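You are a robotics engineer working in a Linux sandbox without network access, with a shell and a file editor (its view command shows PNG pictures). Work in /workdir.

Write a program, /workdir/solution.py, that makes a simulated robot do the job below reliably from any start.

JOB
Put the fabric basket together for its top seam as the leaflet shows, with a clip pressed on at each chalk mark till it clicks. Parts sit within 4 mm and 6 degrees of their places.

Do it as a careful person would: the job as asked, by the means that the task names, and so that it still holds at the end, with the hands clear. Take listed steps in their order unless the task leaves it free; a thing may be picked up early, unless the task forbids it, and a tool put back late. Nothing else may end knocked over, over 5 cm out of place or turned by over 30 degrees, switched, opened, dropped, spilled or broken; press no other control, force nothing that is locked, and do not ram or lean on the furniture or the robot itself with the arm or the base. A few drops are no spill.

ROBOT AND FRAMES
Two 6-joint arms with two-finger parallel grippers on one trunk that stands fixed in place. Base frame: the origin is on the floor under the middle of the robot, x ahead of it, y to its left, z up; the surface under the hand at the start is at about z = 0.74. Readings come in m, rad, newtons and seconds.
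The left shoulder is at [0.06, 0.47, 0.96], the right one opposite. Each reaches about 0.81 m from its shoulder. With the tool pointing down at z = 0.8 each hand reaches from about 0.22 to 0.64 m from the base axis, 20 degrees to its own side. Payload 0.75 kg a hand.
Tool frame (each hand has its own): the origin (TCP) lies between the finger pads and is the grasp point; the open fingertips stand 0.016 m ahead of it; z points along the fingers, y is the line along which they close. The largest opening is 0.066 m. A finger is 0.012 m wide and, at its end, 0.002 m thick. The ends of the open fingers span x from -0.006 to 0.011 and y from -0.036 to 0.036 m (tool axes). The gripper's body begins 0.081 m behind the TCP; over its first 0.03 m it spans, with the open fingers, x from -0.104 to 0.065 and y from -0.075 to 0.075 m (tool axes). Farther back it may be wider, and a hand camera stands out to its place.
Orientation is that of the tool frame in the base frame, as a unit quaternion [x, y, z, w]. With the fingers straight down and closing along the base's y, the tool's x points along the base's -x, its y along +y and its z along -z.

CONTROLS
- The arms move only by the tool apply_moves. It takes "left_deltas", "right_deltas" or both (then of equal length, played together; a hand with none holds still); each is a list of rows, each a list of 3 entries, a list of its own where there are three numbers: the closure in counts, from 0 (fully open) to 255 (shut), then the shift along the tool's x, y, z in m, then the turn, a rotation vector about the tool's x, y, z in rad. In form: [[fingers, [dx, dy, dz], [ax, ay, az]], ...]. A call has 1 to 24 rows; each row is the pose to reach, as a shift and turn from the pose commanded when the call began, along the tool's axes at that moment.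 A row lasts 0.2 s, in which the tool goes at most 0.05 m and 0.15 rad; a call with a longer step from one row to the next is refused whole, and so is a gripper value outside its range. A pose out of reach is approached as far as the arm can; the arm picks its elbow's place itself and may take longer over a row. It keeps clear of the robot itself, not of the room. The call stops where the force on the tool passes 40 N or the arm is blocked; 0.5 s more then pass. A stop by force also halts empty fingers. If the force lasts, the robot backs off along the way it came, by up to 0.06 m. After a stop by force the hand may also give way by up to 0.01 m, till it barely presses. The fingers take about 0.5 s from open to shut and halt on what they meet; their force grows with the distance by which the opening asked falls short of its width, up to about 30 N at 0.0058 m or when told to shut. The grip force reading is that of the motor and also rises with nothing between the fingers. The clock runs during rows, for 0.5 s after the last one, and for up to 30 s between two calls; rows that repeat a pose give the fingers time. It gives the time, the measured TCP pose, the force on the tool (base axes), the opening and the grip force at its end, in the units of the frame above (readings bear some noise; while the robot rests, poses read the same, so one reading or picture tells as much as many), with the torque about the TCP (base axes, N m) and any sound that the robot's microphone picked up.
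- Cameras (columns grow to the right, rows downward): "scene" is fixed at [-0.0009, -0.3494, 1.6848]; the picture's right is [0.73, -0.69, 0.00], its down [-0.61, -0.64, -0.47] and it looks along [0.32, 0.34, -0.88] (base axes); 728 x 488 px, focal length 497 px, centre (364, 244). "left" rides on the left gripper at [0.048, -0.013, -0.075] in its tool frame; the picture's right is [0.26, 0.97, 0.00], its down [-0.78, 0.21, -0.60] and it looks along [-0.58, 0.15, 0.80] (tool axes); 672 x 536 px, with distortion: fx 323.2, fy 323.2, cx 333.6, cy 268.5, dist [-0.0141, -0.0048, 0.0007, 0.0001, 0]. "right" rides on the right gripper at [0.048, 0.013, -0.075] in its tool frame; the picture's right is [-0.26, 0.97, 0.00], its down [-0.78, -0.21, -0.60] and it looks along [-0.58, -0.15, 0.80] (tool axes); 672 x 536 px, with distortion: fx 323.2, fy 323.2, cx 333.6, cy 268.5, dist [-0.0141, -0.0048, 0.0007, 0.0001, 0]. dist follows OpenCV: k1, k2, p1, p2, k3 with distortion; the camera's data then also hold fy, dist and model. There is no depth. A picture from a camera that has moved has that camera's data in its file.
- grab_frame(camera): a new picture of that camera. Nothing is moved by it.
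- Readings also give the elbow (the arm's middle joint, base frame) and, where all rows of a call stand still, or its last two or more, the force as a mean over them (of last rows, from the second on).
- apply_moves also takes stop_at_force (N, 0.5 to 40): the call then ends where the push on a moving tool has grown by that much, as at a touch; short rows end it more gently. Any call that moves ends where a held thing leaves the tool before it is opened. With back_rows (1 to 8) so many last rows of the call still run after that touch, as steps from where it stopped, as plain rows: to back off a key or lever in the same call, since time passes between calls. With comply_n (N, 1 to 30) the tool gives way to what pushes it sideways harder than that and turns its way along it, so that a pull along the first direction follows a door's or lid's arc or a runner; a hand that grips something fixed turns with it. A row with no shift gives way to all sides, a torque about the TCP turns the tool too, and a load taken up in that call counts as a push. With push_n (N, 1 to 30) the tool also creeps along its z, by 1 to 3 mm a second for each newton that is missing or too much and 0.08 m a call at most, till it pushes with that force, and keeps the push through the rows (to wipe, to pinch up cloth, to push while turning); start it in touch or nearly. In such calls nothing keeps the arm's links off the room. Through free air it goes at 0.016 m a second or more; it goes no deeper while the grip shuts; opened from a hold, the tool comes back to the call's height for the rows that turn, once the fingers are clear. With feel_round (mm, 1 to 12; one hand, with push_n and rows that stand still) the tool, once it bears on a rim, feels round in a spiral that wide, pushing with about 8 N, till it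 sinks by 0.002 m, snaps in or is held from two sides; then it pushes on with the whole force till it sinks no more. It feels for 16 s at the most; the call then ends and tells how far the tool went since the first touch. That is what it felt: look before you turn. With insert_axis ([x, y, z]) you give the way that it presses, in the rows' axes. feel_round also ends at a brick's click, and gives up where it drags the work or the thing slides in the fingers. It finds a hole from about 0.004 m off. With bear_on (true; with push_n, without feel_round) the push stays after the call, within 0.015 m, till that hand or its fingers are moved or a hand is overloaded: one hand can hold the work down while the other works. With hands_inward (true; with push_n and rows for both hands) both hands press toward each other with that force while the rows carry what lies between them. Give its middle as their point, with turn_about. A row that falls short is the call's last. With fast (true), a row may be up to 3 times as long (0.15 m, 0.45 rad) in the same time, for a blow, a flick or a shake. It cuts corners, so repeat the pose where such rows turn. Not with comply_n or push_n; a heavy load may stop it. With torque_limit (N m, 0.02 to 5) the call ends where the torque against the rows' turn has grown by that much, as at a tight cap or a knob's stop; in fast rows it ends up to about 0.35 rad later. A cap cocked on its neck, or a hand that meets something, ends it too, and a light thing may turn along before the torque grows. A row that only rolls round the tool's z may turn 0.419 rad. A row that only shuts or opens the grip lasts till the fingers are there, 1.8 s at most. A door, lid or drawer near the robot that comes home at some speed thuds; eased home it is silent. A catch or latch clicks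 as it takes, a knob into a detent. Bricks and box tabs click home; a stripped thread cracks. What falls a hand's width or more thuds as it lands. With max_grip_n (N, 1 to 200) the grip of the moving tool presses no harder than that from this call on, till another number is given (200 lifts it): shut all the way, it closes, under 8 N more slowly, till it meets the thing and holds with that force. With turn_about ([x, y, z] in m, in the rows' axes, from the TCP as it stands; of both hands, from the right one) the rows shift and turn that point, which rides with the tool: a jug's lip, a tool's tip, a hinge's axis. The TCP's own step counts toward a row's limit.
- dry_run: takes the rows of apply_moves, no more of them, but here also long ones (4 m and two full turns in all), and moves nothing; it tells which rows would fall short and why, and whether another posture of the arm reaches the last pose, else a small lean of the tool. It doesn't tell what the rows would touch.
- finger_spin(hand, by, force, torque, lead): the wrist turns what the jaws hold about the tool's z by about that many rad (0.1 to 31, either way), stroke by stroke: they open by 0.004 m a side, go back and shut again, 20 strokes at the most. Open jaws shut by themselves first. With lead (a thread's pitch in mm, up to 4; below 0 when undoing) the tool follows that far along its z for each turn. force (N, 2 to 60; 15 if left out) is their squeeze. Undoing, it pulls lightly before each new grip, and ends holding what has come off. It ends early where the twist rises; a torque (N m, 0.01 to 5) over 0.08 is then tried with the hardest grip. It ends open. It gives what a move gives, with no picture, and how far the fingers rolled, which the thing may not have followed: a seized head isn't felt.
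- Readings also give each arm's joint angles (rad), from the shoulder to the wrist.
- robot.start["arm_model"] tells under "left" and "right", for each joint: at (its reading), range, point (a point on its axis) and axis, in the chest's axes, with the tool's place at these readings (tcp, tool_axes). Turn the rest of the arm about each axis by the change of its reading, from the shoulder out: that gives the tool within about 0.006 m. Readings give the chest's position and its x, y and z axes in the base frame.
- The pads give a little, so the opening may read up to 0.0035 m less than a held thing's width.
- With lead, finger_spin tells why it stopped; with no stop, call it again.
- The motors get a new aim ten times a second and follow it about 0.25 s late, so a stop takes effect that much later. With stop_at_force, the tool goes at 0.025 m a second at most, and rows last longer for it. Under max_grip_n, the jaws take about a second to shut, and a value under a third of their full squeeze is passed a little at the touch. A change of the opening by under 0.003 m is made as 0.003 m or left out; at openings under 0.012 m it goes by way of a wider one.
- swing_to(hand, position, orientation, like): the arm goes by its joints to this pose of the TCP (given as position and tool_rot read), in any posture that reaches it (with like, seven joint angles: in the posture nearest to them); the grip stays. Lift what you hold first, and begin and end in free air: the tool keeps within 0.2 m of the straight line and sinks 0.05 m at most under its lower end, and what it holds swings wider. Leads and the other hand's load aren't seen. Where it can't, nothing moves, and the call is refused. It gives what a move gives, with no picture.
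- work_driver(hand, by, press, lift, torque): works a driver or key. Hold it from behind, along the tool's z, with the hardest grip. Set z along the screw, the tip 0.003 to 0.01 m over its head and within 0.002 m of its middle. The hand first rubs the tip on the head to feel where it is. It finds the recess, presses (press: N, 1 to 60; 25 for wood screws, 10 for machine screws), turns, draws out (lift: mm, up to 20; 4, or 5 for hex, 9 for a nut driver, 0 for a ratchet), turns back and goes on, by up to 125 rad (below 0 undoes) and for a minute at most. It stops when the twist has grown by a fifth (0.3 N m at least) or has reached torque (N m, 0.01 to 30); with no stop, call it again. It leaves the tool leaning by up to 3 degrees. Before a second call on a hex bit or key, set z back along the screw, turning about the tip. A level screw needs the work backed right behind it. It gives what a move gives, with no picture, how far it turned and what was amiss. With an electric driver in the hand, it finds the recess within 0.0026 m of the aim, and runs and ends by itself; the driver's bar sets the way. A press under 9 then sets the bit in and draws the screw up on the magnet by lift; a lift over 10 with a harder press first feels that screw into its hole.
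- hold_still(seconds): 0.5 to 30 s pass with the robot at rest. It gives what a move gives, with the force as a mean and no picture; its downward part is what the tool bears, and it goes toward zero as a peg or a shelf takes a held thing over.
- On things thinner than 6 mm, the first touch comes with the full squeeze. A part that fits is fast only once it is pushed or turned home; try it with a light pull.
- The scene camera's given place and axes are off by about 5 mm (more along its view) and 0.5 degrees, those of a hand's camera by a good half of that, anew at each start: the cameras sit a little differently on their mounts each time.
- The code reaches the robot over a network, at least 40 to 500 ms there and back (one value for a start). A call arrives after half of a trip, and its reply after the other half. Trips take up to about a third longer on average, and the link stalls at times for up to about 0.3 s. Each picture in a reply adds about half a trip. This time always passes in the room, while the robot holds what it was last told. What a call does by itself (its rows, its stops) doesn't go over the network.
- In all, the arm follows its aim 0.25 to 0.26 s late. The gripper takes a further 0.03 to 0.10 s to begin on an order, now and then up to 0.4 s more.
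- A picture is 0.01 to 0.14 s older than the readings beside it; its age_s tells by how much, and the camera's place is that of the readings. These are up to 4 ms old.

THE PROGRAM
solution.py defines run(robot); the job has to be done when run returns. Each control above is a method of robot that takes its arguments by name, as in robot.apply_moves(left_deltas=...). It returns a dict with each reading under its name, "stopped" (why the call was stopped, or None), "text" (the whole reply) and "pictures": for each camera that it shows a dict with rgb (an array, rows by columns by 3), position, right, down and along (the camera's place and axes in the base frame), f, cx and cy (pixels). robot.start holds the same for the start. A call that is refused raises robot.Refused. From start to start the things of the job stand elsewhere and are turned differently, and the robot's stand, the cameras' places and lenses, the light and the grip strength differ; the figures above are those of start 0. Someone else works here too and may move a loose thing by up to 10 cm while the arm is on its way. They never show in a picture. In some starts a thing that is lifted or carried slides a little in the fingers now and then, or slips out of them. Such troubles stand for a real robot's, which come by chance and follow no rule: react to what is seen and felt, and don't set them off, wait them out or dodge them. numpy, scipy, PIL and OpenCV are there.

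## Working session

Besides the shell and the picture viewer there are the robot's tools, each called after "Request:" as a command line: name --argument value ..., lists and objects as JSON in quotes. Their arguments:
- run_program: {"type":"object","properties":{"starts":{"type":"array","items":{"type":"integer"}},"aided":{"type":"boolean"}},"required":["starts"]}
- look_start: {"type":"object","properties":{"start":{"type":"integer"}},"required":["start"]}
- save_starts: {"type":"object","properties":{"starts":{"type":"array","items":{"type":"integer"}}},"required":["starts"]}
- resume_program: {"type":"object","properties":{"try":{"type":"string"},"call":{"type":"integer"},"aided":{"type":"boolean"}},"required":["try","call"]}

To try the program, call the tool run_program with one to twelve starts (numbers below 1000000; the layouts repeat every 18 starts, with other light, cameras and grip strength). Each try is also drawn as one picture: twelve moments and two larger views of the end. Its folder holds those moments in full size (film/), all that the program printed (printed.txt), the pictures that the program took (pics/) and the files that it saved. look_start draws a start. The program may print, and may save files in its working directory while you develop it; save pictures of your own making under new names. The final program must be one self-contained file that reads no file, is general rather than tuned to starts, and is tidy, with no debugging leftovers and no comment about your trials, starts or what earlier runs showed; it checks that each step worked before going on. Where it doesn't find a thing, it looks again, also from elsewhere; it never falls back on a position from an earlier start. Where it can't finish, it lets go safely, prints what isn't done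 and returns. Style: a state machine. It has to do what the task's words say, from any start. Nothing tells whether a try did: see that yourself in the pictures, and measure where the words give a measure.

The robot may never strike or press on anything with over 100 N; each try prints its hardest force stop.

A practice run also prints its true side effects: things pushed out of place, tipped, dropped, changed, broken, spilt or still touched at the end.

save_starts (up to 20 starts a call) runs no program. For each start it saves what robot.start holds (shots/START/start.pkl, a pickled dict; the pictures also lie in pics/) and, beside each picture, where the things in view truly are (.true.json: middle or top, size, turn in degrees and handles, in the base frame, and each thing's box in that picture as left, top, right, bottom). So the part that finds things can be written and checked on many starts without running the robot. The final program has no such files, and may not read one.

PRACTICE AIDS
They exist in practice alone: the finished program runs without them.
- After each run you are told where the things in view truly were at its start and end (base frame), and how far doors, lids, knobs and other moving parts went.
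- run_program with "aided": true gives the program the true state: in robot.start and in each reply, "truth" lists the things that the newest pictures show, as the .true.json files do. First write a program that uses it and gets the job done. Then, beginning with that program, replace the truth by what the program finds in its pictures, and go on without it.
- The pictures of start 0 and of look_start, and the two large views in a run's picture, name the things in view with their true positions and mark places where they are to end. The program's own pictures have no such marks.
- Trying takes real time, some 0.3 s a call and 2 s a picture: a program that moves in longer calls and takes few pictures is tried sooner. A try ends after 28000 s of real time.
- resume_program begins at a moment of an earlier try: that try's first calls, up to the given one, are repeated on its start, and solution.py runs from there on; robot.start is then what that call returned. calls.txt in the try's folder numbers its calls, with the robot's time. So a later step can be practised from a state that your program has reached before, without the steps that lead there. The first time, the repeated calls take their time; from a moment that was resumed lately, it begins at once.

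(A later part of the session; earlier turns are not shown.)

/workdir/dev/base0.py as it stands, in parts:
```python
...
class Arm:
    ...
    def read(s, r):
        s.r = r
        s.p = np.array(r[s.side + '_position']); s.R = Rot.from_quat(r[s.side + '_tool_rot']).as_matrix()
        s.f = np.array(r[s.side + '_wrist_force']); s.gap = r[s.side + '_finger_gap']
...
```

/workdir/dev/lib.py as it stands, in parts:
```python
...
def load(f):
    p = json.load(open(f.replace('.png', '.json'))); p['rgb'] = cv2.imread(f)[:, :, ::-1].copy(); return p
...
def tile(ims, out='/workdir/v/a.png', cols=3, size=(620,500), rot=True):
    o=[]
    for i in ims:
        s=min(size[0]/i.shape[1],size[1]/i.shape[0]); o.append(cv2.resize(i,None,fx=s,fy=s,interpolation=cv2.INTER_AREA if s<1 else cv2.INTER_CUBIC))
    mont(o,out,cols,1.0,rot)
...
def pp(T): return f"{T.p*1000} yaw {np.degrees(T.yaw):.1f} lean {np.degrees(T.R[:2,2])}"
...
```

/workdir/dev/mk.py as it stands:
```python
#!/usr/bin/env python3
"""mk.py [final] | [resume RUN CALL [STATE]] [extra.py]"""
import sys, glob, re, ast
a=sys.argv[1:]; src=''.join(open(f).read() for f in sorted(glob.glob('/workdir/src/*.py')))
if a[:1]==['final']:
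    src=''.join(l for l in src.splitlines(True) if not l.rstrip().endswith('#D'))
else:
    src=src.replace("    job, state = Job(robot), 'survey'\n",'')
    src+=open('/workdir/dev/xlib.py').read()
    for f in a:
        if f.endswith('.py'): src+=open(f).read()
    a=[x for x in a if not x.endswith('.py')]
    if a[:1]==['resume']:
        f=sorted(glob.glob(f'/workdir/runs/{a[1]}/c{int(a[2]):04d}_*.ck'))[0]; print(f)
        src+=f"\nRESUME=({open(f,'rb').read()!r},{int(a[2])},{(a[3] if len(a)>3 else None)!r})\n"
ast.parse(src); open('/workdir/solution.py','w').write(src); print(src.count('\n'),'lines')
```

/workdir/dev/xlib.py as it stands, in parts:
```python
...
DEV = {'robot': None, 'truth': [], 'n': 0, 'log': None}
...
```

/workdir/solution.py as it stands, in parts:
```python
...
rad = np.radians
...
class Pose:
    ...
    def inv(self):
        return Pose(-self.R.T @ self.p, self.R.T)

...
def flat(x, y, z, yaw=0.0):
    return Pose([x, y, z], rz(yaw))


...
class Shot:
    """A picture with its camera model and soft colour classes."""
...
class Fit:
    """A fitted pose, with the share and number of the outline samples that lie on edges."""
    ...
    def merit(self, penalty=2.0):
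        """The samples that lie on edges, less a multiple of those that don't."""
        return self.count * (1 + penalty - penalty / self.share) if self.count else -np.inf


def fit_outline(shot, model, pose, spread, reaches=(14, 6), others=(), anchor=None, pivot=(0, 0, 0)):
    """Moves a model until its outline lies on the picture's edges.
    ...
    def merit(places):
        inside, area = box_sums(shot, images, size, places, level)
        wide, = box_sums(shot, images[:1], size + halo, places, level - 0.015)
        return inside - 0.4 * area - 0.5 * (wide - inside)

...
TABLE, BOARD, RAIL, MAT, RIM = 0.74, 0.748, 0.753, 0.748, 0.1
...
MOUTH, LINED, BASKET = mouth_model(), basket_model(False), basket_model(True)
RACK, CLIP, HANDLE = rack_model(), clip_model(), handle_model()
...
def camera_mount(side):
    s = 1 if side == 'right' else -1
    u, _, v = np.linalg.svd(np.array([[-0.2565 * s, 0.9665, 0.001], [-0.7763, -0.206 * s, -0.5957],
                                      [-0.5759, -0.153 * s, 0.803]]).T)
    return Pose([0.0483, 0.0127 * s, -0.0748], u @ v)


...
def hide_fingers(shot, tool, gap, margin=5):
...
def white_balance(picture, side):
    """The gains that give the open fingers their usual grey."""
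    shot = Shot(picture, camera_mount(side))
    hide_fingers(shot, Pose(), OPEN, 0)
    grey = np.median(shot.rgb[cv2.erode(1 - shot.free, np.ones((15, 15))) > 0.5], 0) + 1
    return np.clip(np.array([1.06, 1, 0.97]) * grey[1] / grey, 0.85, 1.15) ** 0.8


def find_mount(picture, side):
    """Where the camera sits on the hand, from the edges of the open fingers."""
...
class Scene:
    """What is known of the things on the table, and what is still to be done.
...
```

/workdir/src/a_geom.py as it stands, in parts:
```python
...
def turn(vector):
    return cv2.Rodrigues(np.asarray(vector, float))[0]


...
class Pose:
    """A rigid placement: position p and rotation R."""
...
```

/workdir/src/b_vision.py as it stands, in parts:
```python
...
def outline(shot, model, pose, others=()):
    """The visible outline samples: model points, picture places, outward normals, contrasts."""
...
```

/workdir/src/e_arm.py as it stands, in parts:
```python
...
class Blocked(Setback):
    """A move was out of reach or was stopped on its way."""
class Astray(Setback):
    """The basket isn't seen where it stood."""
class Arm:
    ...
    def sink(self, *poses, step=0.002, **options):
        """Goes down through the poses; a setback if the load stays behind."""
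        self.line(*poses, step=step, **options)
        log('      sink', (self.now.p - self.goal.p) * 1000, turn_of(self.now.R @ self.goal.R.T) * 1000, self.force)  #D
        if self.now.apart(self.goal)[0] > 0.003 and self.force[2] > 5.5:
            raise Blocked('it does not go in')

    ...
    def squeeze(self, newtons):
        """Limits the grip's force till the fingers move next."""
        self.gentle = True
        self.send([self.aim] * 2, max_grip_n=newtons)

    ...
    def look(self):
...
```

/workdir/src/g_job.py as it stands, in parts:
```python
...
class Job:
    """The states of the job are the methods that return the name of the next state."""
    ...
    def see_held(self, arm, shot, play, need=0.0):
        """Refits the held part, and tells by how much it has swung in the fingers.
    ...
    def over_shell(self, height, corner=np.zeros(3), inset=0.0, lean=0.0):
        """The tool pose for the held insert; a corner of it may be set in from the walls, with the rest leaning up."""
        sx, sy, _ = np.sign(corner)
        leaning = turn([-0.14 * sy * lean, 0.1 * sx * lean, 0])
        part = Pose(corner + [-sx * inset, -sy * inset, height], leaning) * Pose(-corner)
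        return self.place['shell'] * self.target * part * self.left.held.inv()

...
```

```bash
cd /workdir && cp keep/final_068.py solution.py && cat > dev/t110.py <<'E'
exec(open('/workdir/dev/lib.py').read())
log=lambda *a:None
_draw=draw
D='/workdir/runs/071_start8065/pics/'
p0=load(D+'000_right.png'); bal=white_balance(p0,'right')
fs=sorted(glob.glob(D+'*_right.png'))[:7]
mt=find_mount(dict(p0,rgb=np.mean([load(f)['rgb'] for f in fs],0,np.float32)),'right')
def shot_of(n,gap=0.0115):
    p=load(D+f'{n}_right.png'); sh=Shot(p,None,bal); tool=sh.camera*camera_mount('right').inv(); sh.camera=tool*mt; hide_fingers(sh,tool,gap); return sh,tool
sc=Scene(); 
def others(T,k): 
    return [(s.model,T*s.home) for s in sc.sheets]+[(CLIP,T*s) for s in sc.seats[:k]]
ims=[]
for far,near,k in ((486,(478,482,488,490),1),(519,(514,516,521,523),1),(554,(547,551,556,559,584,586),1),(616,(609,611,613,618,622),2)):
    sh,tool=shot_of(far)
    best=None
    for dx in (-0.02,0,0.02):
        for dy in (-0.02,0,0.02):
            T=flat(0.512+dx,-0.471+dy,TABLE,rad(-2))
            f=fit_outline(sh,BASKET,T,(0.02,0.02,0.015,0.05,0.05,0.1),(25,12,5),others(T,k))
            if best is None or f.merit()>best.merit(): best=f
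    print(far,round(best.share,2),best.count,pp(best.pose))
    for n in near:
        sh,tool=shot_of(n); T=best.pose
        fits=[fit_outline(sh,BASKET,T,(a,a,0.002,0.008,0.008,5*a),r,others(T,k)) for a,r in ((0.0015,(4,)),(0.004,(10,5)),(0.01,(26,12,5)))]
        print('   ',n,[(round(f.share,2),f.count,np.round((T.inv()*f.pose).p*1000,1).tolist()) for f in fits])
        if n in (482,490,551,613): ims.append(_draw(sh,max(fits,key=Fit.merit),2,False))
tile(ims,cols=2,size=(800,640),rot=False)
E
python3 dev/t110.py
```

```text
486 0.94 131 [ 518.94 -472.64  746.29] yaw 1.7 lean [-2.25  0.91]
    478 [(np.float64(0.19), 7, [0.0, -0.8, -0.8]), (np.float64(0.28), 13, [0.0, -3.0, 0.6]), (np.float64(0.51), 26, [-0.1, -4.4, -3.2])]
    482 [(np.float64(0.29), 7, [-0.0, -0.6, 0.1]), (np.float64(0.52), 14, [0.0, -2.2, 0.4]), (np.float64(0.32), 6, [-0.0, 4.8, 0.0])]
    488 [(np.float64(0.18), 7, [-0.0, 0.3, 0.0]), (np.float64(0.26), 9, [0.0, 3.0, -0.1]), (np.float64(0.58), 32, [-0.0, -5.0, -2.8])]
    490 [(np.float64(0.22), 5, [0.0, -0.5, 0.1]), (np.float64(0.41), 11, [0.0, -2.1, 0.4]), (np.float64(0.4), 8, [-0.0, 4.9, 0.0])]
519 0.86 164 [ 519.41 -473.1   746.32] yaw 1.7 lean [-2.35  1.3 ]
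    514 [(np.float64(0.14), 6, [0.0, -0.8, -1.0]), (np.float64(0.37), 13, [0.0, 2.8, -0.1]), (np.float64(0.55), 31, [0.0, -4.9, -3.2])]
    516 [(np.float64(0.23), 5, [0.0, -0.5, 0.0]), (np.float64(0.32), 8, [0.0, -2.6, 0.3]), (np.float64(0.22), 5, [-0.0, -1.3, 0.0])]
    521 [(np.float64(0.17), 6, [-0.0, -0.3, 0.4]), (np.float64(0.09), 3, [0.0, 2.9, -0.0]), (np.float64(0.54), 27, [-0.0, -5.3, -2.5])]
    523 [(np.float64(0.25), 6, [-0.0, -0.1, -0.0]), (np.float64(0.43), 12, [0.0, -2.3, 0.4]), (np.float64(0.25), 5, [-0.0, 5.2, -0.0])]
554 0.94 133 [ 518.92 -472.52  746.24] yaw 1.6 lean [-2.27  0.89]
    547 [(np.float64(0.2), 8, [-0.0, -0.5, -1.3]), (np.float64(0.32), 14, [0.0, -2.8, 0.9]), (np.float64(0.55), 28, [-0.0, -4.3, -2.7])]
    551 [(np.float64(0.15), 3, [0.0, 0.2, -0.0]), (np.float64(0.44), 11, [0.0, -2.2, 0.4]), (np.float64(0.48), 12, [0.0, -1.6, 0.4])]
    556 [(np.float64(0.16), 6, [-0.0, -0.4, 0.5]), (np.float64(0.18), 6, [-0.0, 2.5, -0.0]), (np.float64(0.53), 27, [-0.1, -4.9, -2.9])]
    559 [(np.float64(0.28), 7, [0.0, -0.4, 0.1]), (np.float64(0.43), 12, [0.0, -1.9, 0.5]), (np.float64(0.43), 12, [0.0, -2.1, 0.3])]
    584 [(np.float64(0.17), 8, [-0.0, -0.9, -0.9]), (np.float64(0.29), 12, [-0.0, 3.2, 0.0]), (np.float64(0.64), 35, [-0.1, -4.8, -2.9])]
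    586 [(np.float64(0.2), 6, [-0.0, -0.8, -0.8]), (np.float64(0.29), 9, [0.0, -1.9, 0.1]), (np.float64(0.34), 13, [-0.1, -3.7, -2.6])]
616 0.85 166 [ 519.71 -472.9   746.39] yaw 1.9 lean [-2.36  1.22]
    609 [(np.float64(0.48), 15, [-0.0, 0.2, -0.1]), (np.float64(0.5), 16, [-0.0, 0.3, -0.2]), (np.float64(0.61), 34, [-0.0, -6.1, -4.6])]
    611 [(np.float64(0.29), 5, [0.0, 1.0, -0.2]), (np.float64(0.28), 5, [-0.0, 2.8, 0.0]), (np.float64(0.33), 6, [-0.0, 2.9, 0.0])]
    613 [(np.float64(0.33), 6, [-0.0, 0.7, -0.1]), (np.float64(0.67), 12, [-0.0, 1.9, -0.0]), (np.float64(0.54), 15, [0.0, -4.5, 0.0])]
    618 [(np.float64(0.36), 10, [0.0, -0.6, 0.0]), (np.float64(0.35), 13, [-0.0, -5.0, -0.5]), (np.float64(0.46), 21, [-0.4, -5.6, -3.3])]
    622 [(np.float64(0.32), 6, [-0.0, 0.7, -0.1]), (np.float64(0.4), 8, [-0.0, 2.4, 0.0]), (np.float64(0.52), 15, [0.0, -4.5, 0.1])]
```

View /workdir/v/a.png

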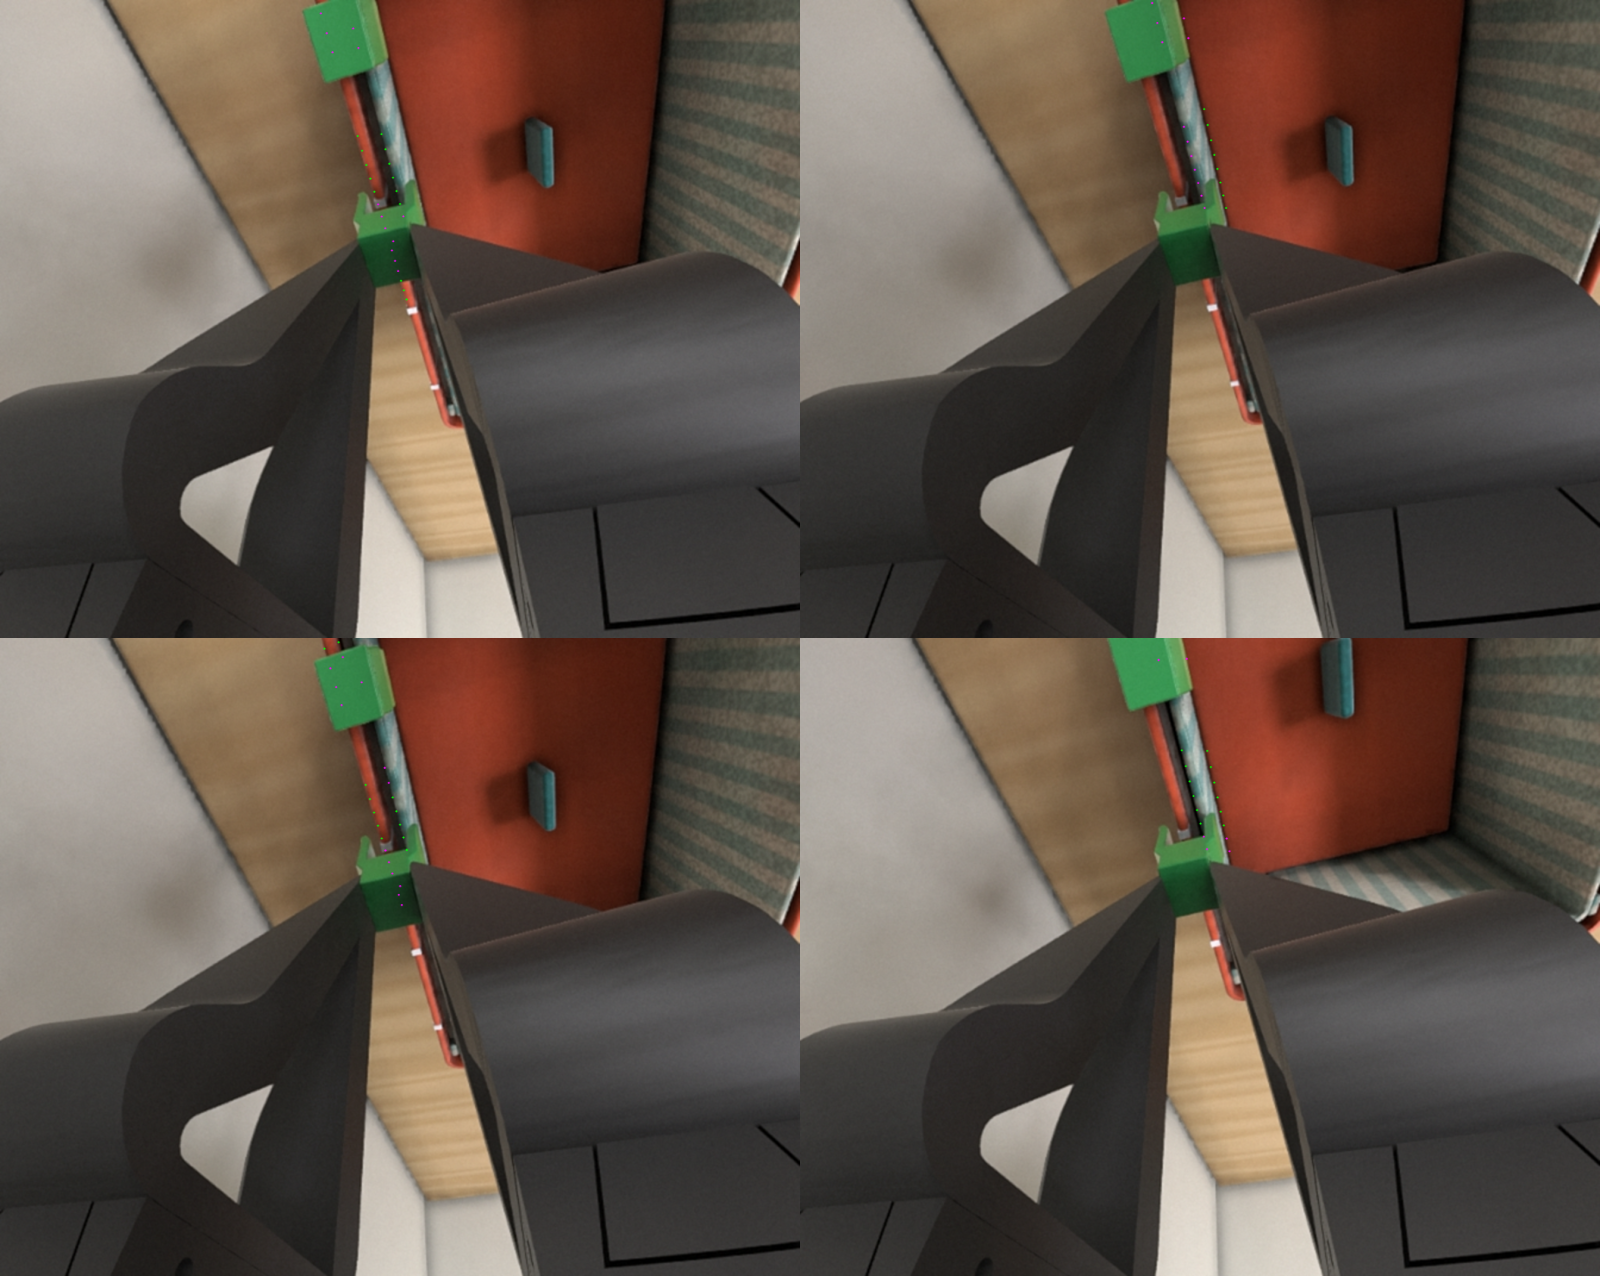

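```bash
cd /workdir && sed -n 250,266p src/g_job.py; sed -n 374,392p src/g_job.py; sed -n 872,928p src/g_job.py; grep -n "basket_in" src/*.py; ls -d runs/0[4-7]*/log.txt | wc -l; python3 - <<'E'
import glob,re,numpy as np
S=[]
for f in sorted(glob.glob('runs/0[5-7]*/log.txt')):
    st=None
    for l in open(f):
        if 'STATE' in l: st=l.split()[2]
        m=re.search(r'\]   basket ([\d.]+) (\d+)',l)
        if m and st=='press_clip': S.append((float(m[1]),int(m[2]),f))
a=np.array([s[:2] for s in S]); print(len(a)); print(np.percentile(a[:,0],[0,1,5,25,50]),np.percentile(a[:,1],[0,1,5,25,50]))
for s in sorted(S,key=lambda s:s[1])[:15]: print(s)
E
```

```text
        return swing

    def basket_in(self, shot, arm):
        """Refits the basket in a picture from close above it."""
        model, before = self.scene.basket.model, upright(self.place['shell'], TABLE)
        others = self.scene.fittings(before) + ([(arm.load, arm.now * arm.held)] if arm.load else [])
        fit = max((fit_outline(shot, model, before, (far, far, 0.002, 0.008, 0.008, 5 * far), reaches, others)
                   for far, reaches in ((0.0015, (4,)), (0.004, (10, 5)), (0.01, (26, 12, 5)))), key=Fit.merit)
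        log('  basket', f'{fit.share:.2f}', fit.count, pv(before.inv() * fit.pose))  #D
        draw(shot, [fit], 'basket')  #D
        if fit.share < 0.4 or fit.count < 15:
            raise Astray('the basket is not where it was')
        self.place['shell'] = fit.pose
        return fit

    def let_sink(self, arm):
        """Lets go of a part that slides home by itself, and feels that it has left the fingers."""
        return 'lower_lining' if lining else 'lower_pad'

    def lower_lining(self):
        """Once it is in the shell's mouth, the lining is held loosely, so that it can't jam."""
        arm = self.left
        arm.sink(self.over_shell(0.087))
        arm.sink(self.over_shell(0.072), step=0.003)
        arm.squeeze(2)
        height = self.lowest(self.over_shell, np.arange(0.006, 0.1, 0.001))
        with suppress(Blocked):
            arm.sink(self.over_shell(height), step=0.005, stop_at_force=14)
        arm.fingers(AJAR)
        self.withdraw(arm)
        return 'check_insert'

    def lower_pad(self):
        """The pad goes in by one corner, which slides up to the walls; then it is set level and lowered."""
        arm = self.left
        corner = max((np.array([x, y, 0]) for x, y in product((-0.0835, 0.0835), (-0.0585, 0.0585))),
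        return 'take_clip' if self.scene.on_bench else 'choose_bench'

    def press_clip(self):
        """Lines the clip up over its mark and presses till it clicks; a grip that doesn't serve is changed first."""
        arm, scene = self.right, self.scene
        seat = self.seat_for(arm.held.inv(), scene.obstacles(arm), -0.003)
        if not seat or self.failed == 'press_clip' and self.setbacks % 2 == 0:
            self.failed = None
            return 'rest_clip'

        def tool(height):
            return (self.place['shell'] * seat).shifted(0, 0, height) * arm.held.inv()

        arm.travel(tool(0.043))
        for slack in (1, 1, 1.2, 1.4, 1.6):
            shot = arm.look()
            fit = held_clip(shot, arm.now, self.hold.inv())
            log('  in hand', f'{fit.share:.2f}', fit.count, pv(self.hold * arm.now.inv() * fit.pose), 'tilt', round(np.degrees(fit.pose.tilt)), true_clip(fit.pose))  #D
            if fit.share < 0.5:
                draw(shot, [fit], 'lost')  #D
                raise Setback('the clip does not sit in the hand as it should')
            arm.held = arm.now.inv() * fit.pose
            basket = self.basket_in(shot, arm)
            self.place['shell'] = match_marks(shot, basket.pose, scene.seats)
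            log('  marks', (basket.pose.inv() * self.place['shell']).p[0] * 1000)  #D
            draw(shot, [fit, basket], 'over')  #D
            miss = (self.place['shell'] * seat).inv() * arm.now * arm.held
            log('   miss', pv(miss))  #D
            centred = (np.abs(miss.p - [0, 0, 0.023]) < slack * np.array([0.0013, 0.001, 0.003])).all()
            if centred and miss.apart(Pose())[1] < 0.04:
                break
            if miss.tilt > 0.25:
                return 'rest_clip'
            arm.arrive(tool(0.023), arm.held.p, 0.0008)
        else:
            raise Setback('the clip does not come over its mark')
        arm.heard = ''
        arm.sink(tool(0.012), step=0.003)
        for depth in (0.001, 0.003, 0.005):
            arm.line(tool(-depth), step=0.003)
            log('      down', (arm.now.p - arm.goal.p) * 1000, arm.force)  #D
            if arm.force[2] > 4.5:
                break
        if arm.now.p[2] - arm.goal.p[2] > 0.0075:
            raise Blocked('the clip does not go down over the wall')
        for force in (14, 21, 27):
            arm.press(0.6 * force, 0.85 * force, force, force)
            log('      press', force, (arm.now.p - arm.goal.p) * 1000, arm.force, arm.heard)  #D
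            if 'snap' in arm.heard:
                break
        arm.press(0.5 * force, 0.2 * force, 0)
        if 'snap' not in arm.heard:
            raise Setback('the clip has not clicked')
        scene.fitted.append((CLIP, scene.seats.pop(0)))
        arm.fingers(AJAR)
        arm.rise(0.035)
        return self.next_step()
src/g_job.py:252:    def basket_in(self, shot, arm):
src/g_job.py:368:                self.basket_in(shot, arm)
src/g_job.py:616:        self.basket_in(shot, arm)
src/g_job.py:669:            basket = self.basket_in(shot, arm).pose
src/g_job.py:894:            basket = self.basket_in(shot, arm)
131
669
[0.54   0.5968 0.68   0.77   0.82  ] [14.   19.68 30.4  50.   64.  ]
(0.58, 14, 'runs/065_start7268/log.txt')
(0.6, 15, 'runs/062_start7002/log.txt')
(0.62, 16, 'runs/062_start7002/log.txt')
(0.64, 16, 'runs/065_start7211/log.txt')
(0.61, 19, 'runs/062_start7078/log.txt')
(0.76, 19, 'runs/065_start7249/log.txt')
(0.79, 19, 'runs/065_start7249/log.txt')
(0.54, 20, 'runs/062_start7059/log.txt')
(0.77, 20, 'runs/067_start7438/log.txt')
(0.57, 20, 'runs/070_start271834/log.txt')
(0.81, 21, 'runs/065_start7249/log.txt')
(0.84, 21, 'runs/067_start7438/log.txt')
(0.67, 22, 'runs/065_start7211/log.txt')
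(0.68, 23, 'runs/062_start6443/log.txt')
(0.96, 24, 'runs/065_start7268/log.txt')
```

```bash
cd /workdir && python3 - <<'E'
p='src/g_job.py'; s=open(p).read()
old='''        """Once it is in the shell's mouth, the lining is held loosely, so that it can't jam."""
        arm = self.left
        arm.sink(self.over_shell(0.087))
        arm.sink(self.over_shell(0.072), step=0.003)
        arm.squeeze(2)
'''
new='''        """Once it is in the shell's mouth, the lining is held loosely, which frees it if it binds.

        It is drawn back only from the rim: from deeper down it would take the shell along.
        """
        arm = self.left
        arm.sink(self.over_shell(0.087))
        try:
            arm.sink(self.over_shell(0.072), step=0.003)
        except Blocked as trouble:
            log('  BINDS', trouble)  #D
            if self.see_held(arm, arm.look(), (0.002, 0.0006, 0.02, 0.015), 0.75) > rad(4):
                raise Blocked('the lining has caught on the rim') from trouble
        arm.squeeze(2)
'''
assert old in s; s=s.replace(old,new)
old='''        """Refits the basket in a picture from close above it."""
'''
new='''        """Refits the basket in a picture from close above it, where the hand may hide most of its outline."""
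'''
assert old in s; s=s.replace(old,new)
old="        if fit.share < 0.4 or fit.count < 15:\n            raise Astray('the basket is not where it was')"
new="        if fit.share < 0.4 or fit.count < (10 if self.setbacks else 15):\n            raise Astray('the basket is not where it was')"
assert old in s; s=s.replace(old,new)
open(p,'w').write(s)
E
cat > dev/x_jam.py <<'E'

_lower = Job.lower_lining
def lower_off(self):
    DEV['tries'] = DEV.get('tries', 0) + 1
    keep = self.target
    if DEV['tries'] == 1:
        g = np.random.default_rng(int(1e6 * abs(self.place['shell'].p[0])))
        a = g.uniform(0, 6.28)
        off = Pose([0, 0, 0.1]) * Pose([0, 0, 0], turn(rad(2.2) * np.array([np.cos(a), np.sin(a), 0.3]))) * Pose([0, 0, -0.1])
        over = self.over_shell
        self.over_shell = lambda h, *x: over(h, *x) if h > 0.08 else self.place['shell'] * self.target * off * Pose([0, 0, h]) * self.left.held.inv()
        print('forced lean', round(a, 2))
    try:
        return _lower(self)
    finally:
        self.__dict__.pop('over_shell', None)
Job.lower_lining = lower_off
_take = Job.take_insert
Job.take_insert = lambda self: _take(self) if len(self.scene.inserts) == 2 else print('lining done')
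E
python3 dev/mk.py dev/x_jam.py
```

```text
2353 lines
```

Request:
run_program --starts '[8122,6367,7287,8141,8160,8046,8084,8217]' --aided true

```text
start 8122: the program ran to its end; ended at 178 s after 87 calls; force stops 0; side effects: none; picture: runs/073_start8122/film.png
truly, at the start (base frame, m): basket shell middle [0.496, 0.076, 0.79], turned -76.0 degrees; striped lining middle [0.571, 0.364, 0.796], turned -93.0 degrees; base pad middle [0.421, 0.373, 0.765], turned -93.0 degrees; long stiffener middle [0.623, -0.148, 0.794], turned -90.0 degrees; short stiffener middle [0.622, -0.3, 0.777], turned -90.0 degrees; basket handle middle [0.519, -0.138, 0.8], turned -90.0 degrees; long stiffener middle [0.573, -0.148, 0.794], turned -90.0 degrees; short stiffener middle [0.572, -0.3, 0.777], turned -90.0 degrees; basket handle middle [0.519, -0.282, 0.8], turned -90.0 degrees; binding clip middle [0.46, -0.078, 0.764], turned -126.0 degrees; binding clip middle [0.459, -0.18, 0.769], turned -90.0 degrees; binding clip middle [0.459, -0.24, 0.769], turned -90.0 degrees; binding clip middle [0.439, -0.27, 0.764], turned -6.0 degrees; binding clip middle [0.333, -0.074, 0.756], turned -166.0 degrees; binding clip middle [0.419, -0.15, 0.764], turned 92.0 degrees; binding clip middle [0.376, -0.198, 0.764], turned -93.0 degrees
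truly, at the end (base frame, m): basket shell middle [0.494, 0.077, 0.79], turned -75.0 degrees; striped lining middle [0.494, 0.077, 0.792], turned -75.0 degrees; base pad middle [0.421, 0.373, 0.765], turned -93.0 degrees; long stiffener middle [0.623, -0.148, 0.794], turned -90.0 degrees; short stiffener middle [0.622, -0.3, 0.777], turned -90.0 degrees; basket handle middle [0.519, -0.138, 0.8], turned -90.0 degrees; long stiffener middle [0.573, -0.148, 0.794], turned -90.0 degrees; short stiffener middle [0.572, -0.3, 0.777], turned -90.0 degrees; basket handle middle [0.519, -0.282, 0.8], turned -90.0 degrees; binding clip middle [0.46, -0.078, 0.764], turned -126.0 degrees; binding clip middle [0.459, -0.18, 0.769], turned -90.0 degrees; binding clip middle [0.333, -0.074, 0.756], turned -166.0 degrees; binding clip middle [0.419, -0.15, 0.764], turned 92.0 degrees; binding clip middle [0.376, -0.198, 0.764], turned -93.0 degrees; binding clip middle [0.382, -0.271, 0.764], turned -58.0 degrees; basket parts board middle [0.507, -0.21, 0.756], turned -90.0 degrees
Setback in take_insert: the lining is no longer there
forced lean 2.97
Setback in check_insert: the lining sat too high
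Setback in check_insert: the lining sat too high
Setback in check_insert: the lining sat too high
lining done

start 6367: the program ran to its end; ended at 101 s after 47 calls; force stops 0; side effects: none; picture: runs/073_start6367/film.png
truly, at the start (base frame, m): basket shell middle [0.445, 0.053, 0.79], turned -98.0 degrees; striped lining middle [0.557, 0.411, 0.796], turned 9.0 degrees; base pad middle [0.373, 0.385, 0.765], turned -96.0 degrees; long stiffener middle [0.573, -0.198, 0.794], turned -90.0 degrees; short stiffener middle [0.572, -0.35, 0.777], turned -90.0 degrees; basket handle middle [0.469, -0.188, 0.8], turned -90.0 degrees; long stiffener middle [0.523, -0.198, 0.794], turned -90.0 degrees; short stiffener middle [0.522, -0.35, 0.777], turned -90.0 degrees; basket handle middle [0.469, -0.332, 0.8], turned -90.0 degrees; binding clip middle [0.372, -0.136, 0.764], turned 142.0 degrees; binding clip middle [0.436, -0.202, 0.764], turned -77.0 degrees; binding clip middle [0.409, -0.29, 0.769], turned -90.0 degrees; binding clip middle [0.349, -0.443, 0.747], turned -76.0 degrees; binding clip middle [0.328, -0.127, 0.764], turned -141.0 degrees; binding clip middle [0.325, -0.242, 0.764], turned 32.0 degrees; binding clip middle [0.288, -0.312, 0.749], turned -86.0 degrees
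truly, at the end (base frame, m): basket shell middle [0.445, 0.052, 0.79], turned -97.0 degrees; striped lining middle [0.445, 0.053, 0.792], turned -97.0 degrees; base pad middle [0.373, 0.385, 0.765], turned -96.0 degrees; long stiffener middle [0.573, -0.198, 0.794], turned -90.0 degrees; short stiffener middle [0.572, -0.35, 0.777], turned -90.0 degrees; basket handle middle [0.469, -0.188, 0.8], turned -90.0 degrees; long stiffener middle [0.523, -0.198, 0.794], turned -90.0 degrees; short stiffener middle [0.522, -0.35, 0.777], turned -90.0 degrees; basket handle middle [0.469, -0.332, 0.8], turned -90.0 degrees; binding clip middle [0.372, -0.136, 0.764], turned 142.0 degrees; binding clip middle [0.436, -0.202, 0.764], turned -77.0 degrees; binding clip middle [0.409, -0.29, 0.769], turned -90.0 degrees; binding clip middle [0.349, -0.443, 0.747], turned -76.0 degrees; binding clip middle [0.328, -0.127, 0.764], turned -141.0 degrees; binding clip middle [0.325, -0.242, 0.764], turned 32.0 degrees; binding clip middle [0.288, -0.312, 0.749], turned -86.0 degrees
forced lean 1.41
lining done

start 7287: the program ran to its end; ended at 108 s after 47 calls; force stops 0; side effects: none; picture: runs/073_start7287/film.png
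truly, at the start (base frame, m): basket shell middle [0.437, 0.062, 0.79], turned -99.0 degrees; striped lining middle [0.485, 0.391, 0.796], turned -91.0 degrees; base pad middle [0.317, 0.342, 0.765], turned 108.0 degrees; long stiffener middle [0.523, -0.148, 0.794], turned -90.0 degrees; short stiffener middle [0.522, -0.3, 0.777], turned -90.0 degrees; basket handle middle [0.419, -0.138, 0.8], turned -90.0 degrees; long stiffener middle [0.473, -0.148, 0.794], turned -90.0 degrees; short stiffener middle [0.472, -0.3, 0.777], turned -90.0 degrees; basket handle middle [0.419, -0.282, 0.8], turned -90.0 degrees; binding clip middle [0.347, -0.031, 0.756], turned 130.0 degrees; binding clip middle [0.342, -0.139, 0.764], turned 77.0 degrees; binding clip middle [0.359, -0.24, 0.769], turned -90.0 degrees; binding clip middle [0.392, -0.294, 0.764], turned -153.0 degrees; binding clip middle [0.238, -0.062, 0.756], turned 3.0 degrees; binding clip middle [0.236, -0.134, 0.756], turned 114.0 degrees; binding clip middle [0.283, -0.183, 0.764], turned -125.0 degrees
truly, at the end (base frame, m): basket shell middle [0.436, 0.061, 0.79], turned -98.0 degrees; striped lining middle [0.436, 0.061, 0.792], turned 82.0 degrees; base pad middle [0.317, 0.342, 0.765], turned 108.0 degrees; long stiffener middle [0.523, -0.148, 0.794], turned -90.0 degrees; short stiffener middle [0.522, -0.3, 0.777], turned -90.0 degrees; basket handle middle [0.419, -0.138, 0.8], turned -90.0 degrees; long stiffener middle [0.473, -0.148, 0.794], turned -90.0 degrees; short stiffener middle [0.472, -0.3, 0.777], turned -90.0 degrees; basket handle middle [0.419, -0.282, 0.8], turned -90.0 degrees; binding clip middle [0.347, -0.031, 0.756], turned 130.0 degrees; binding clip middle [0.342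, -0.139, 0.764], turned 77.0 degrees; binding clip middle [0.359, -0.24, 0.769], turned -90.0 degrees; binding clip middle [0.392, -0.294, 0.764], turned -153.0 degrees; binding clip middle [0.238, -0.062, 0.756], turned 3.0 degrees; binding clip middle [0.236, -0.134, 0.756], turned 114.0 degrees; binding clip middle [0.283, -0.183, 0.764], turned -125.0 degrees
forced lean 0.43
lining done

start 8141: the program crashed; ended at 233 s after 100 calls; force stops 0; side effects: none; picture: runs/073_start8141/film.png
truly, at the start (base frame, m): basket shell middle [0.488, 0.072, 0.79], turned -96.0 degrees; striped lining middle [0.579, 0.353, 0.796], turned -70.0 degrees; base pad middle [0.415, 0.352, 0.765], turned -89.0 degrees; long stiffener middle [0.623, -0.148, 0.794], turned -90.0 degrees; short stiffener middle [0.622, -0.3, 0.777], turned -90.0 degrees; basket handle middle [0.519, -0.138, 0.8], turned -90.0 degrees; long stiffener middle [0.573, -0.148, 0.794], turned -90.0 degrees; short stiffener middle [0.572, -0.3, 0.777], turned -90.0 degrees; basket handle middle [0.519, -0.282, 0.8], turned -90.0 degrees; binding clip middle [0.419, -0.041, 0.749], turned -8.0 degrees; binding clip middle [0.415, -0.158, 0.764], turned 161.0 degrees; binding clip middle [0.459, -0.24, 0.769], turned -90.0 degrees; binding clip middle [0.4, -0.346, 0.764], turned 162.0 degrees; binding clip middle [0.344, -0.044, 0.756], turned -108.0 degrees; binding clip middle [0.339, -0.182, 0.756], turned 92.0 degrees; binding clip middle [0.38, -0.206, 0.764], turned -1.0 degrees
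truly, at the end (base frame, m): basket shell middle [0.436, 0.077, 0.79], turned -97.0 degrees; striped lining middle [0.435, 0.076, 0.847], turned -97.0 degrees; base pad middle [0.415, 0.352, 0.765], turned -89.0 degrees; long stiffener middle [0.623, -0.148, 0.794], turned -90.0 degrees; short stiffener middle [0.622, -0.3, 0.777], turned -90.0 degrees; basket handle middle [0.519, -0.138, 0.8], turned -90.0 degrees; long stiffener middle [0.573, -0.148, 0.794], turned -90.0 degrees; short stiffener middle [0.572, -0.3, 0.777], turned -90.0 degrees; basket handle middle [0.519, -0.282, 0.8], turned -90.0 degrees; binding clip middle [0.419, -0.041, 0.749], turned -8.0 degrees; binding clip middle [0.415, -0.158, 0.764], turned 161.0 degrees; binding clip middle [0.459, -0.24, 0.769], turned -90.0 degrees; binding clip middle [0.4, -0.346, 0.764], turned 162.0 degrees; binding clip middle [0.344, -0.044, 0.756], turned -108.0 degrees; binding clip middle [0.339, -0.182, 0.756], turned 92.0 degrees; binding clip middle [0.38, -0.206, 0.764], turned -1.0 degrees
forced lean 0.9
Setback in check_insert: the shell is not found
Setback in check_insert: the shell is not found
Traceback (most recent call last):
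  File "solution.py", line 2263, in run
    state = job.advance(state)
  File "solution.py", line 2240, in advance
    return getattr(self, state if self.setbacks < 9 and self.effort < 60 else 'give_up')()
           ~~~~~~~~~~~~~~~~~~~~~~~~~~~~~~~~~~~~~~~~~~~~~~~~~~~~~~~~~~~~~~~~~~~~~~~~~~~~~^^
  File "solution.py", line 1676, in check_insert
    shot, shell = self.locate(arm, insert.after, 0.24, 40 * (self.setbacks % 3), 15, 0.4)
                  ~~~~~~~~~~~^^^^^^^^^^^^^^^^^^^^^^^^^^^^^^^^^^^^^^^^^^^^^^^^^^^^^^^^^^^^
  File "solution.py", line 1401, in locate
    shot = arm.look_at(aim * [1, 1, 0] + [0, 0, part.level + part.size[2] / 2], far, swing, slant)
  File "solution.py", line 1096, in look_at
    self.travel(pose)
    ~~~~~~~~~~~^^^^^^
  File "solution.py", line 966, in travel
    up, down = self.straight(start, ends[0], step), self.straight(ends[1], pose, step)
                                    ^^^^
UnboundLocalError: cannot access local variable 'ends' where it is not associated with a value

start 8160: the program ran to its end; ended at 107 s after 52 calls; force stops 0; side effects: none; picture: runs/073_start8160/film.png
truly, at the start (base frame, m): basket shell middle [0.507, 0.08, 0.79], turned -90.0 degrees; striped lining middle [0.583, 0.353, 0.796], turned -88.0 degrees; base pad middle [0.415, 0.32, 0.765], turned -88.0 degrees; long stiffener middle [0.623, -0.148, 0.794], turned -90.0 degrees; short stiffener middle [0.622, -0.3, 0.777], turned -90.0 degrees; basket handle middle [0.519, -0.138, 0.8], turned -90.0 degrees; long stiffener middle [0.573, -0.148, 0.794], turned -90.0 degrees; short stiffener middle [0.572, -0.3, 0.777], turned -90.0 degrees; basket handle middle [0.519, -0.282, 0.8], turned -90.0 degrees; binding clip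 middle [0.48, -0.132, 0.764], turned -98.0 degrees; binding clip middle [0.459, -0.24, 0.769], turned -90.0 degrees; binding clip middle [0.436, -0.31, 0.764], turned 20.0 degrees; binding clip middle [0.43, -0.019, 0.748], turned 3.0 degrees; binding clip middle [0.343, -0.172, 0.749], turned -60.0 degrees; binding clip middle [0.366, -0.219, 0.764], turned 135.0 degrees; binding clip middle [0.34, -0.281, 0.756], turned 41.0 degrees
truly, at the end (base frame, m): basket shell middle [0.505, 0.08, 0.79], turned -89.0 degrees; striped lining middle [0.505, 0.079, 0.792], turned -89.0 degrees; base pad middle [0.415, 0.32, 0.765], turned -88.0 degrees; long stiffener middle [0.623, -0.148, 0.794], turned -90.0 degrees; short stiffener middle [0.622, -0.3, 0.777], turned -90.0 degrees; basket handle middle [0.519, -0.138, 0.8], turned -90.0 degrees; long stiffener middle [0.573, -0.148, 0.794], turned -90.0 degrees; short stiffener middle [0.572, -0.3, 0.777], turned -90.0 degrees; basket handle middle [0.519, -0.282, 0.8], turned -90.0 degrees; binding clip middle [0.51, -0.043, 0.756], turned -77.0 degrees; binding clip middle [0.48, -0.132, 0.764], turned -98.0 degrees; binding clip middle [0.436, -0.31, 0.764], turned 20.0 degrees; binding clip middle [0.429, -0.019, 0.749], turned 3.0 degrees; binding clip middle [0.343, -0.172, 0.749], turned -60.0 degrees; binding clip middle [0.366, -0.219, 0.764], turned 135.0 degrees; binding clip middle [0.34, -0.281, 0.756], turned 41.0 degrees
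forced lean 3.76
lining done

start 8046: the program ran to its end; ended at 109 s after 56 calls; force stops 0; side effects: none; picture: runs/073_start8046/film.png
truly, at the start (base frame, m): basket shell middle [0.435, 0.065, 0.79], turned -92.0 degrees; striped lining middle [0.47, 0.367, 0.796], turned -99.0 degrees; base pad middle [0.321, 0.39, 0.765], turned -99.0 degrees; long stiffener middle [0.523, -0.148, 0.794], turned -90.0 degrees; short stiffener middle [0.522, -0.3, 0.777], turned -90.0 degrees; basket handle middle [0.419, -0.138, 0.8], turned -90.0 degrees; long stiffener middle [0.473, -0.148, 0.794], turned -90.0 degrees; short stiffener middle [0.472, -0.3, 0.777], turned -90.0 degrees; basket handle middle [0.419, -0.282, 0.8], turned -90.0 degrees; binding clip middle [0.325, 0.012, 0.749], turned -173.0 degrees; binding clip middle [0.335, -0.157, 0.764], turned 87.0 degrees; binding clip middle [0.359, -0.24, 0.769], turned -90.0 degrees; binding clip middle [0.367, -0.354, 0.764], turned 47.0 degrees; binding clip middle [0.245, -0.09, 0.756], turned -21.0 degrees; binding clip middle [0.25, -0.223, 0.756], turned 94.0 degrees; binding clip middle [0.279, -0.244, 0.764], turned -5.0 degrees
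truly, at the end (base frame, m): basket shell middle [0.434, 0.065, 0.79], turned -93.0 degrees; striped lining middle [0.434, 0.064, 0.792], turned -93.0 degrees; base pad middle [0.321, 0.39, 0.765], turned -99.0 degrees; long stiffener middle [0.523, -0.148, 0.794], turned -90.0 degrees; short stiffener middle [0.522, -0.3, 0.777], turned -90.0 degrees; basket handle middle [0.419, -0.138, 0.8], turned -90.0 degrees; long stiffener middle [0.473, -0.148, 0.794], turned -90.0 degrees; short stiffener middle [0.472, -0.3, 0.777], turned -90.0 degrees; basket handle middle [0.419, -0.282, 0.8], turned -90.0 degrees; binding clip middle [0.325, 0.012, 0.749], turned -173.0 degrees; binding clip middle [0.335, -0.157, 0.764], turned 87.0 degrees; binding clip middle [0.359, -0.24, 0.769], turned -90.0 degrees; binding clip middle [0.367, -0.354, 0.764], turned 47.0 degrees; binding clip middle [0.245, -0.09, 0.756], turned -21.0 degrees; binding clip middle [0.25, -0.223, 0.756], turned 94.0 degrees; binding clip middle [0.279, -0.244, 0.764], turned -5.0 degrees
forced lean 3.33
Setback in lower_lining: it does not go in
lining done

start 8084: the program ran to its end; ended at 93 s after 48 calls; force stops 0; side effects: none; picture: runs/073_start8084/film.png
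truly, at the start (base frame, m): basket shell middle [0.48, 0.038, 0.79], turned -73.0 degrees; striped lining middle [0.566, 0.418, 0.796], turned 138.0 degrees; base pad middle [0.379, 0.324, 0.765], turned -88.0 degrees; long stiffener middle [0.573, -0.198, 0.794], turned -90.0 degrees; short stiffener middle [0.572, -0.35, 0.777], turned -90.0 degrees; basket handle middle [0.469, -0.188, 0.8], turned -90.0 degrees; long stiffener middle [0.523, -0.198, 0.794], turned -90.0 degrees; short stiffener middle [0.522, -0.35, 0.777], turned -90.0 degrees; basket handle middle [0.469, -0.332, 0.8], turned -90.0 degrees; binding clip middle [0.38, -0.143, 0.764], turned -95.0 degrees; binding clip middle [0.409, -0.23, 0.769], turned -90.0 degrees; binding clip middle [0.409, -0.29, 0.769], turned -90.0 degrees; binding clip middle [0.375, -0.361, 0.764], turned 151.0 degrees; binding clip middle [0.322, -0.127, 0.764], turned 158.0 degrees; binding clip middle [0.319, -0.228, 0.764], turned -168.0 degrees; binding clip middle [0.292, -0.294, 0.749], turned -92.0 degrees
truly, at the end (base frame, m): basket shell middle [0.479, 0.038, 0.79], turned -72.0 degrees; striped lining middle [0.479, 0.038, 0.792], turned 108.0 degrees; base pad middle [0.379, 0.324, 0.765], turned -88.0 degrees; long stiffener middle [0.573, -0.198, 0.794], turned -90.0 degrees; short stiffener middle [0.572, -0.35, 0.777], turned -90.0 degrees; basket handle middle [0.469, -0.188, 0.8], turned -90.0 degrees; long stiffener middle [0.523, -0.198, 0.794], turned -90.0 degrees; short stiffener middle [0.522, -0.35, 0.777], turned -90.0 degrees; basket handle middle [0.469, -0.332, 0.8], turned -90.0 degrees; binding clip middle [0.38, -0.143, 0.764], turned -95.0 degrees; binding clip middle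 [0.409, -0.23, 0.769], turned -90.0 degrees; binding clip middle [0.409, -0.29, 0.769], turned -90.0 degrees; binding clip middle [0.375, -0.361, 0.764], turned 151.0 degrees; binding clip middle [0.322, -0.127, 0.764], turned 158.0 degrees; binding clip middle [0.319, -0.228, 0.764], turned -168.0 degrees; binding clip middle [0.292, -0.294, 0.749], turned -92.0 degrees
forced lean 1.35
lining done

start 8217: the program ran to its end; ended at 98 s after 50 calls; force stops 0; side effects: none; picture: runs/073_start8217/film.png
truly, at the start (base frame, m): basket shell middle [0.463, 0.027, 0.79], turned -116.0 degrees; striped lining middle [0.518, 0.317, 0.796], turned -95.0 degrees; base pad middle [0.369, 0.329, 0.765], turned -95.0 degrees; long stiffener middle [0.573, -0.198, 0.794], turned -90.0 degrees; short stiffener middle [0.572, -0.35, 0.777], turned -90.0 degrees; basket handle middle [0.469, -0.188, 0.8], turned -90.0 degrees; long stiffener middle [0.523, -0.198, 0.794], turned -90.0 degrees; short stiffener middle [0.522, -0.35, 0.777], turned -90.0 degrees; basket handle middle [0.469, -0.332, 0.8], turned -90.0 degrees; binding clip middle [0.443, -0.162, 0.764], turned 172.0 degrees; binding clip middle [0.39, -0.253, 0.764], turned -162.0 degrees; binding clip middle [0.409, -0.29, 0.769], turned -90.0 degrees; binding clip middle [0.394, -0.359, 0.764], turned -43.0 degrees; binding clip middle [0.291, -0.162, 0.756], turned -22.0 degrees; binding clip middle [0.299, -0.273, 0.756], turned 156.0 degrees; binding clip middle [0.368, -0.319, 0.764], turned -168.0 degrees
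truly, at the end (base frame, m): basket shell middle [0.463, 0.028, 0.79], turned -115.0 degrees; striped lining middle [0.463, 0.028, 0.792], turned 65.0 degrees; base pad middle [0.369, 0.329, 0.765], turned -95.0 degrees; long stiffener middle [0.573, -0.198, 0.794], turned -90.0 degrees; short stiffener middle [0.572, -0.35, 0.777], turned -90.0 degrees; basket handle middle [0.469, -0.188, 0.8], turned -90.0 degrees; long stiffener middle [0.523, -0.198, 0.794], turned -90.0 degrees; short stiffener middle [0.522, -0.35, 0.777], turned -90.0 degrees; basket handle middle [0.469, -0.332, 0.8], turned -90.0 degrees; binding clip middle [0.443, -0.162, 0.764], turned 172.0 degrees; binding clip middle [0.39, -0.253, 0.764], turned -162.0 degrees; binding clip middle [0.409, -0.29, 0.769], turned -90.0 degrees; binding clip middle [0.394, -0.359, 0.764], turned -43.0 degrees; binding clip middle [0.291, -0.162, 0.756], turned -22.0 degrees; binding clip middle [0.299, -0.273, 0.756], turned 156.0 degrees; binding clip middle [0.368, -0.319, 0.764], turned -168.0 degrees
forced lean 0.33
lining done
```

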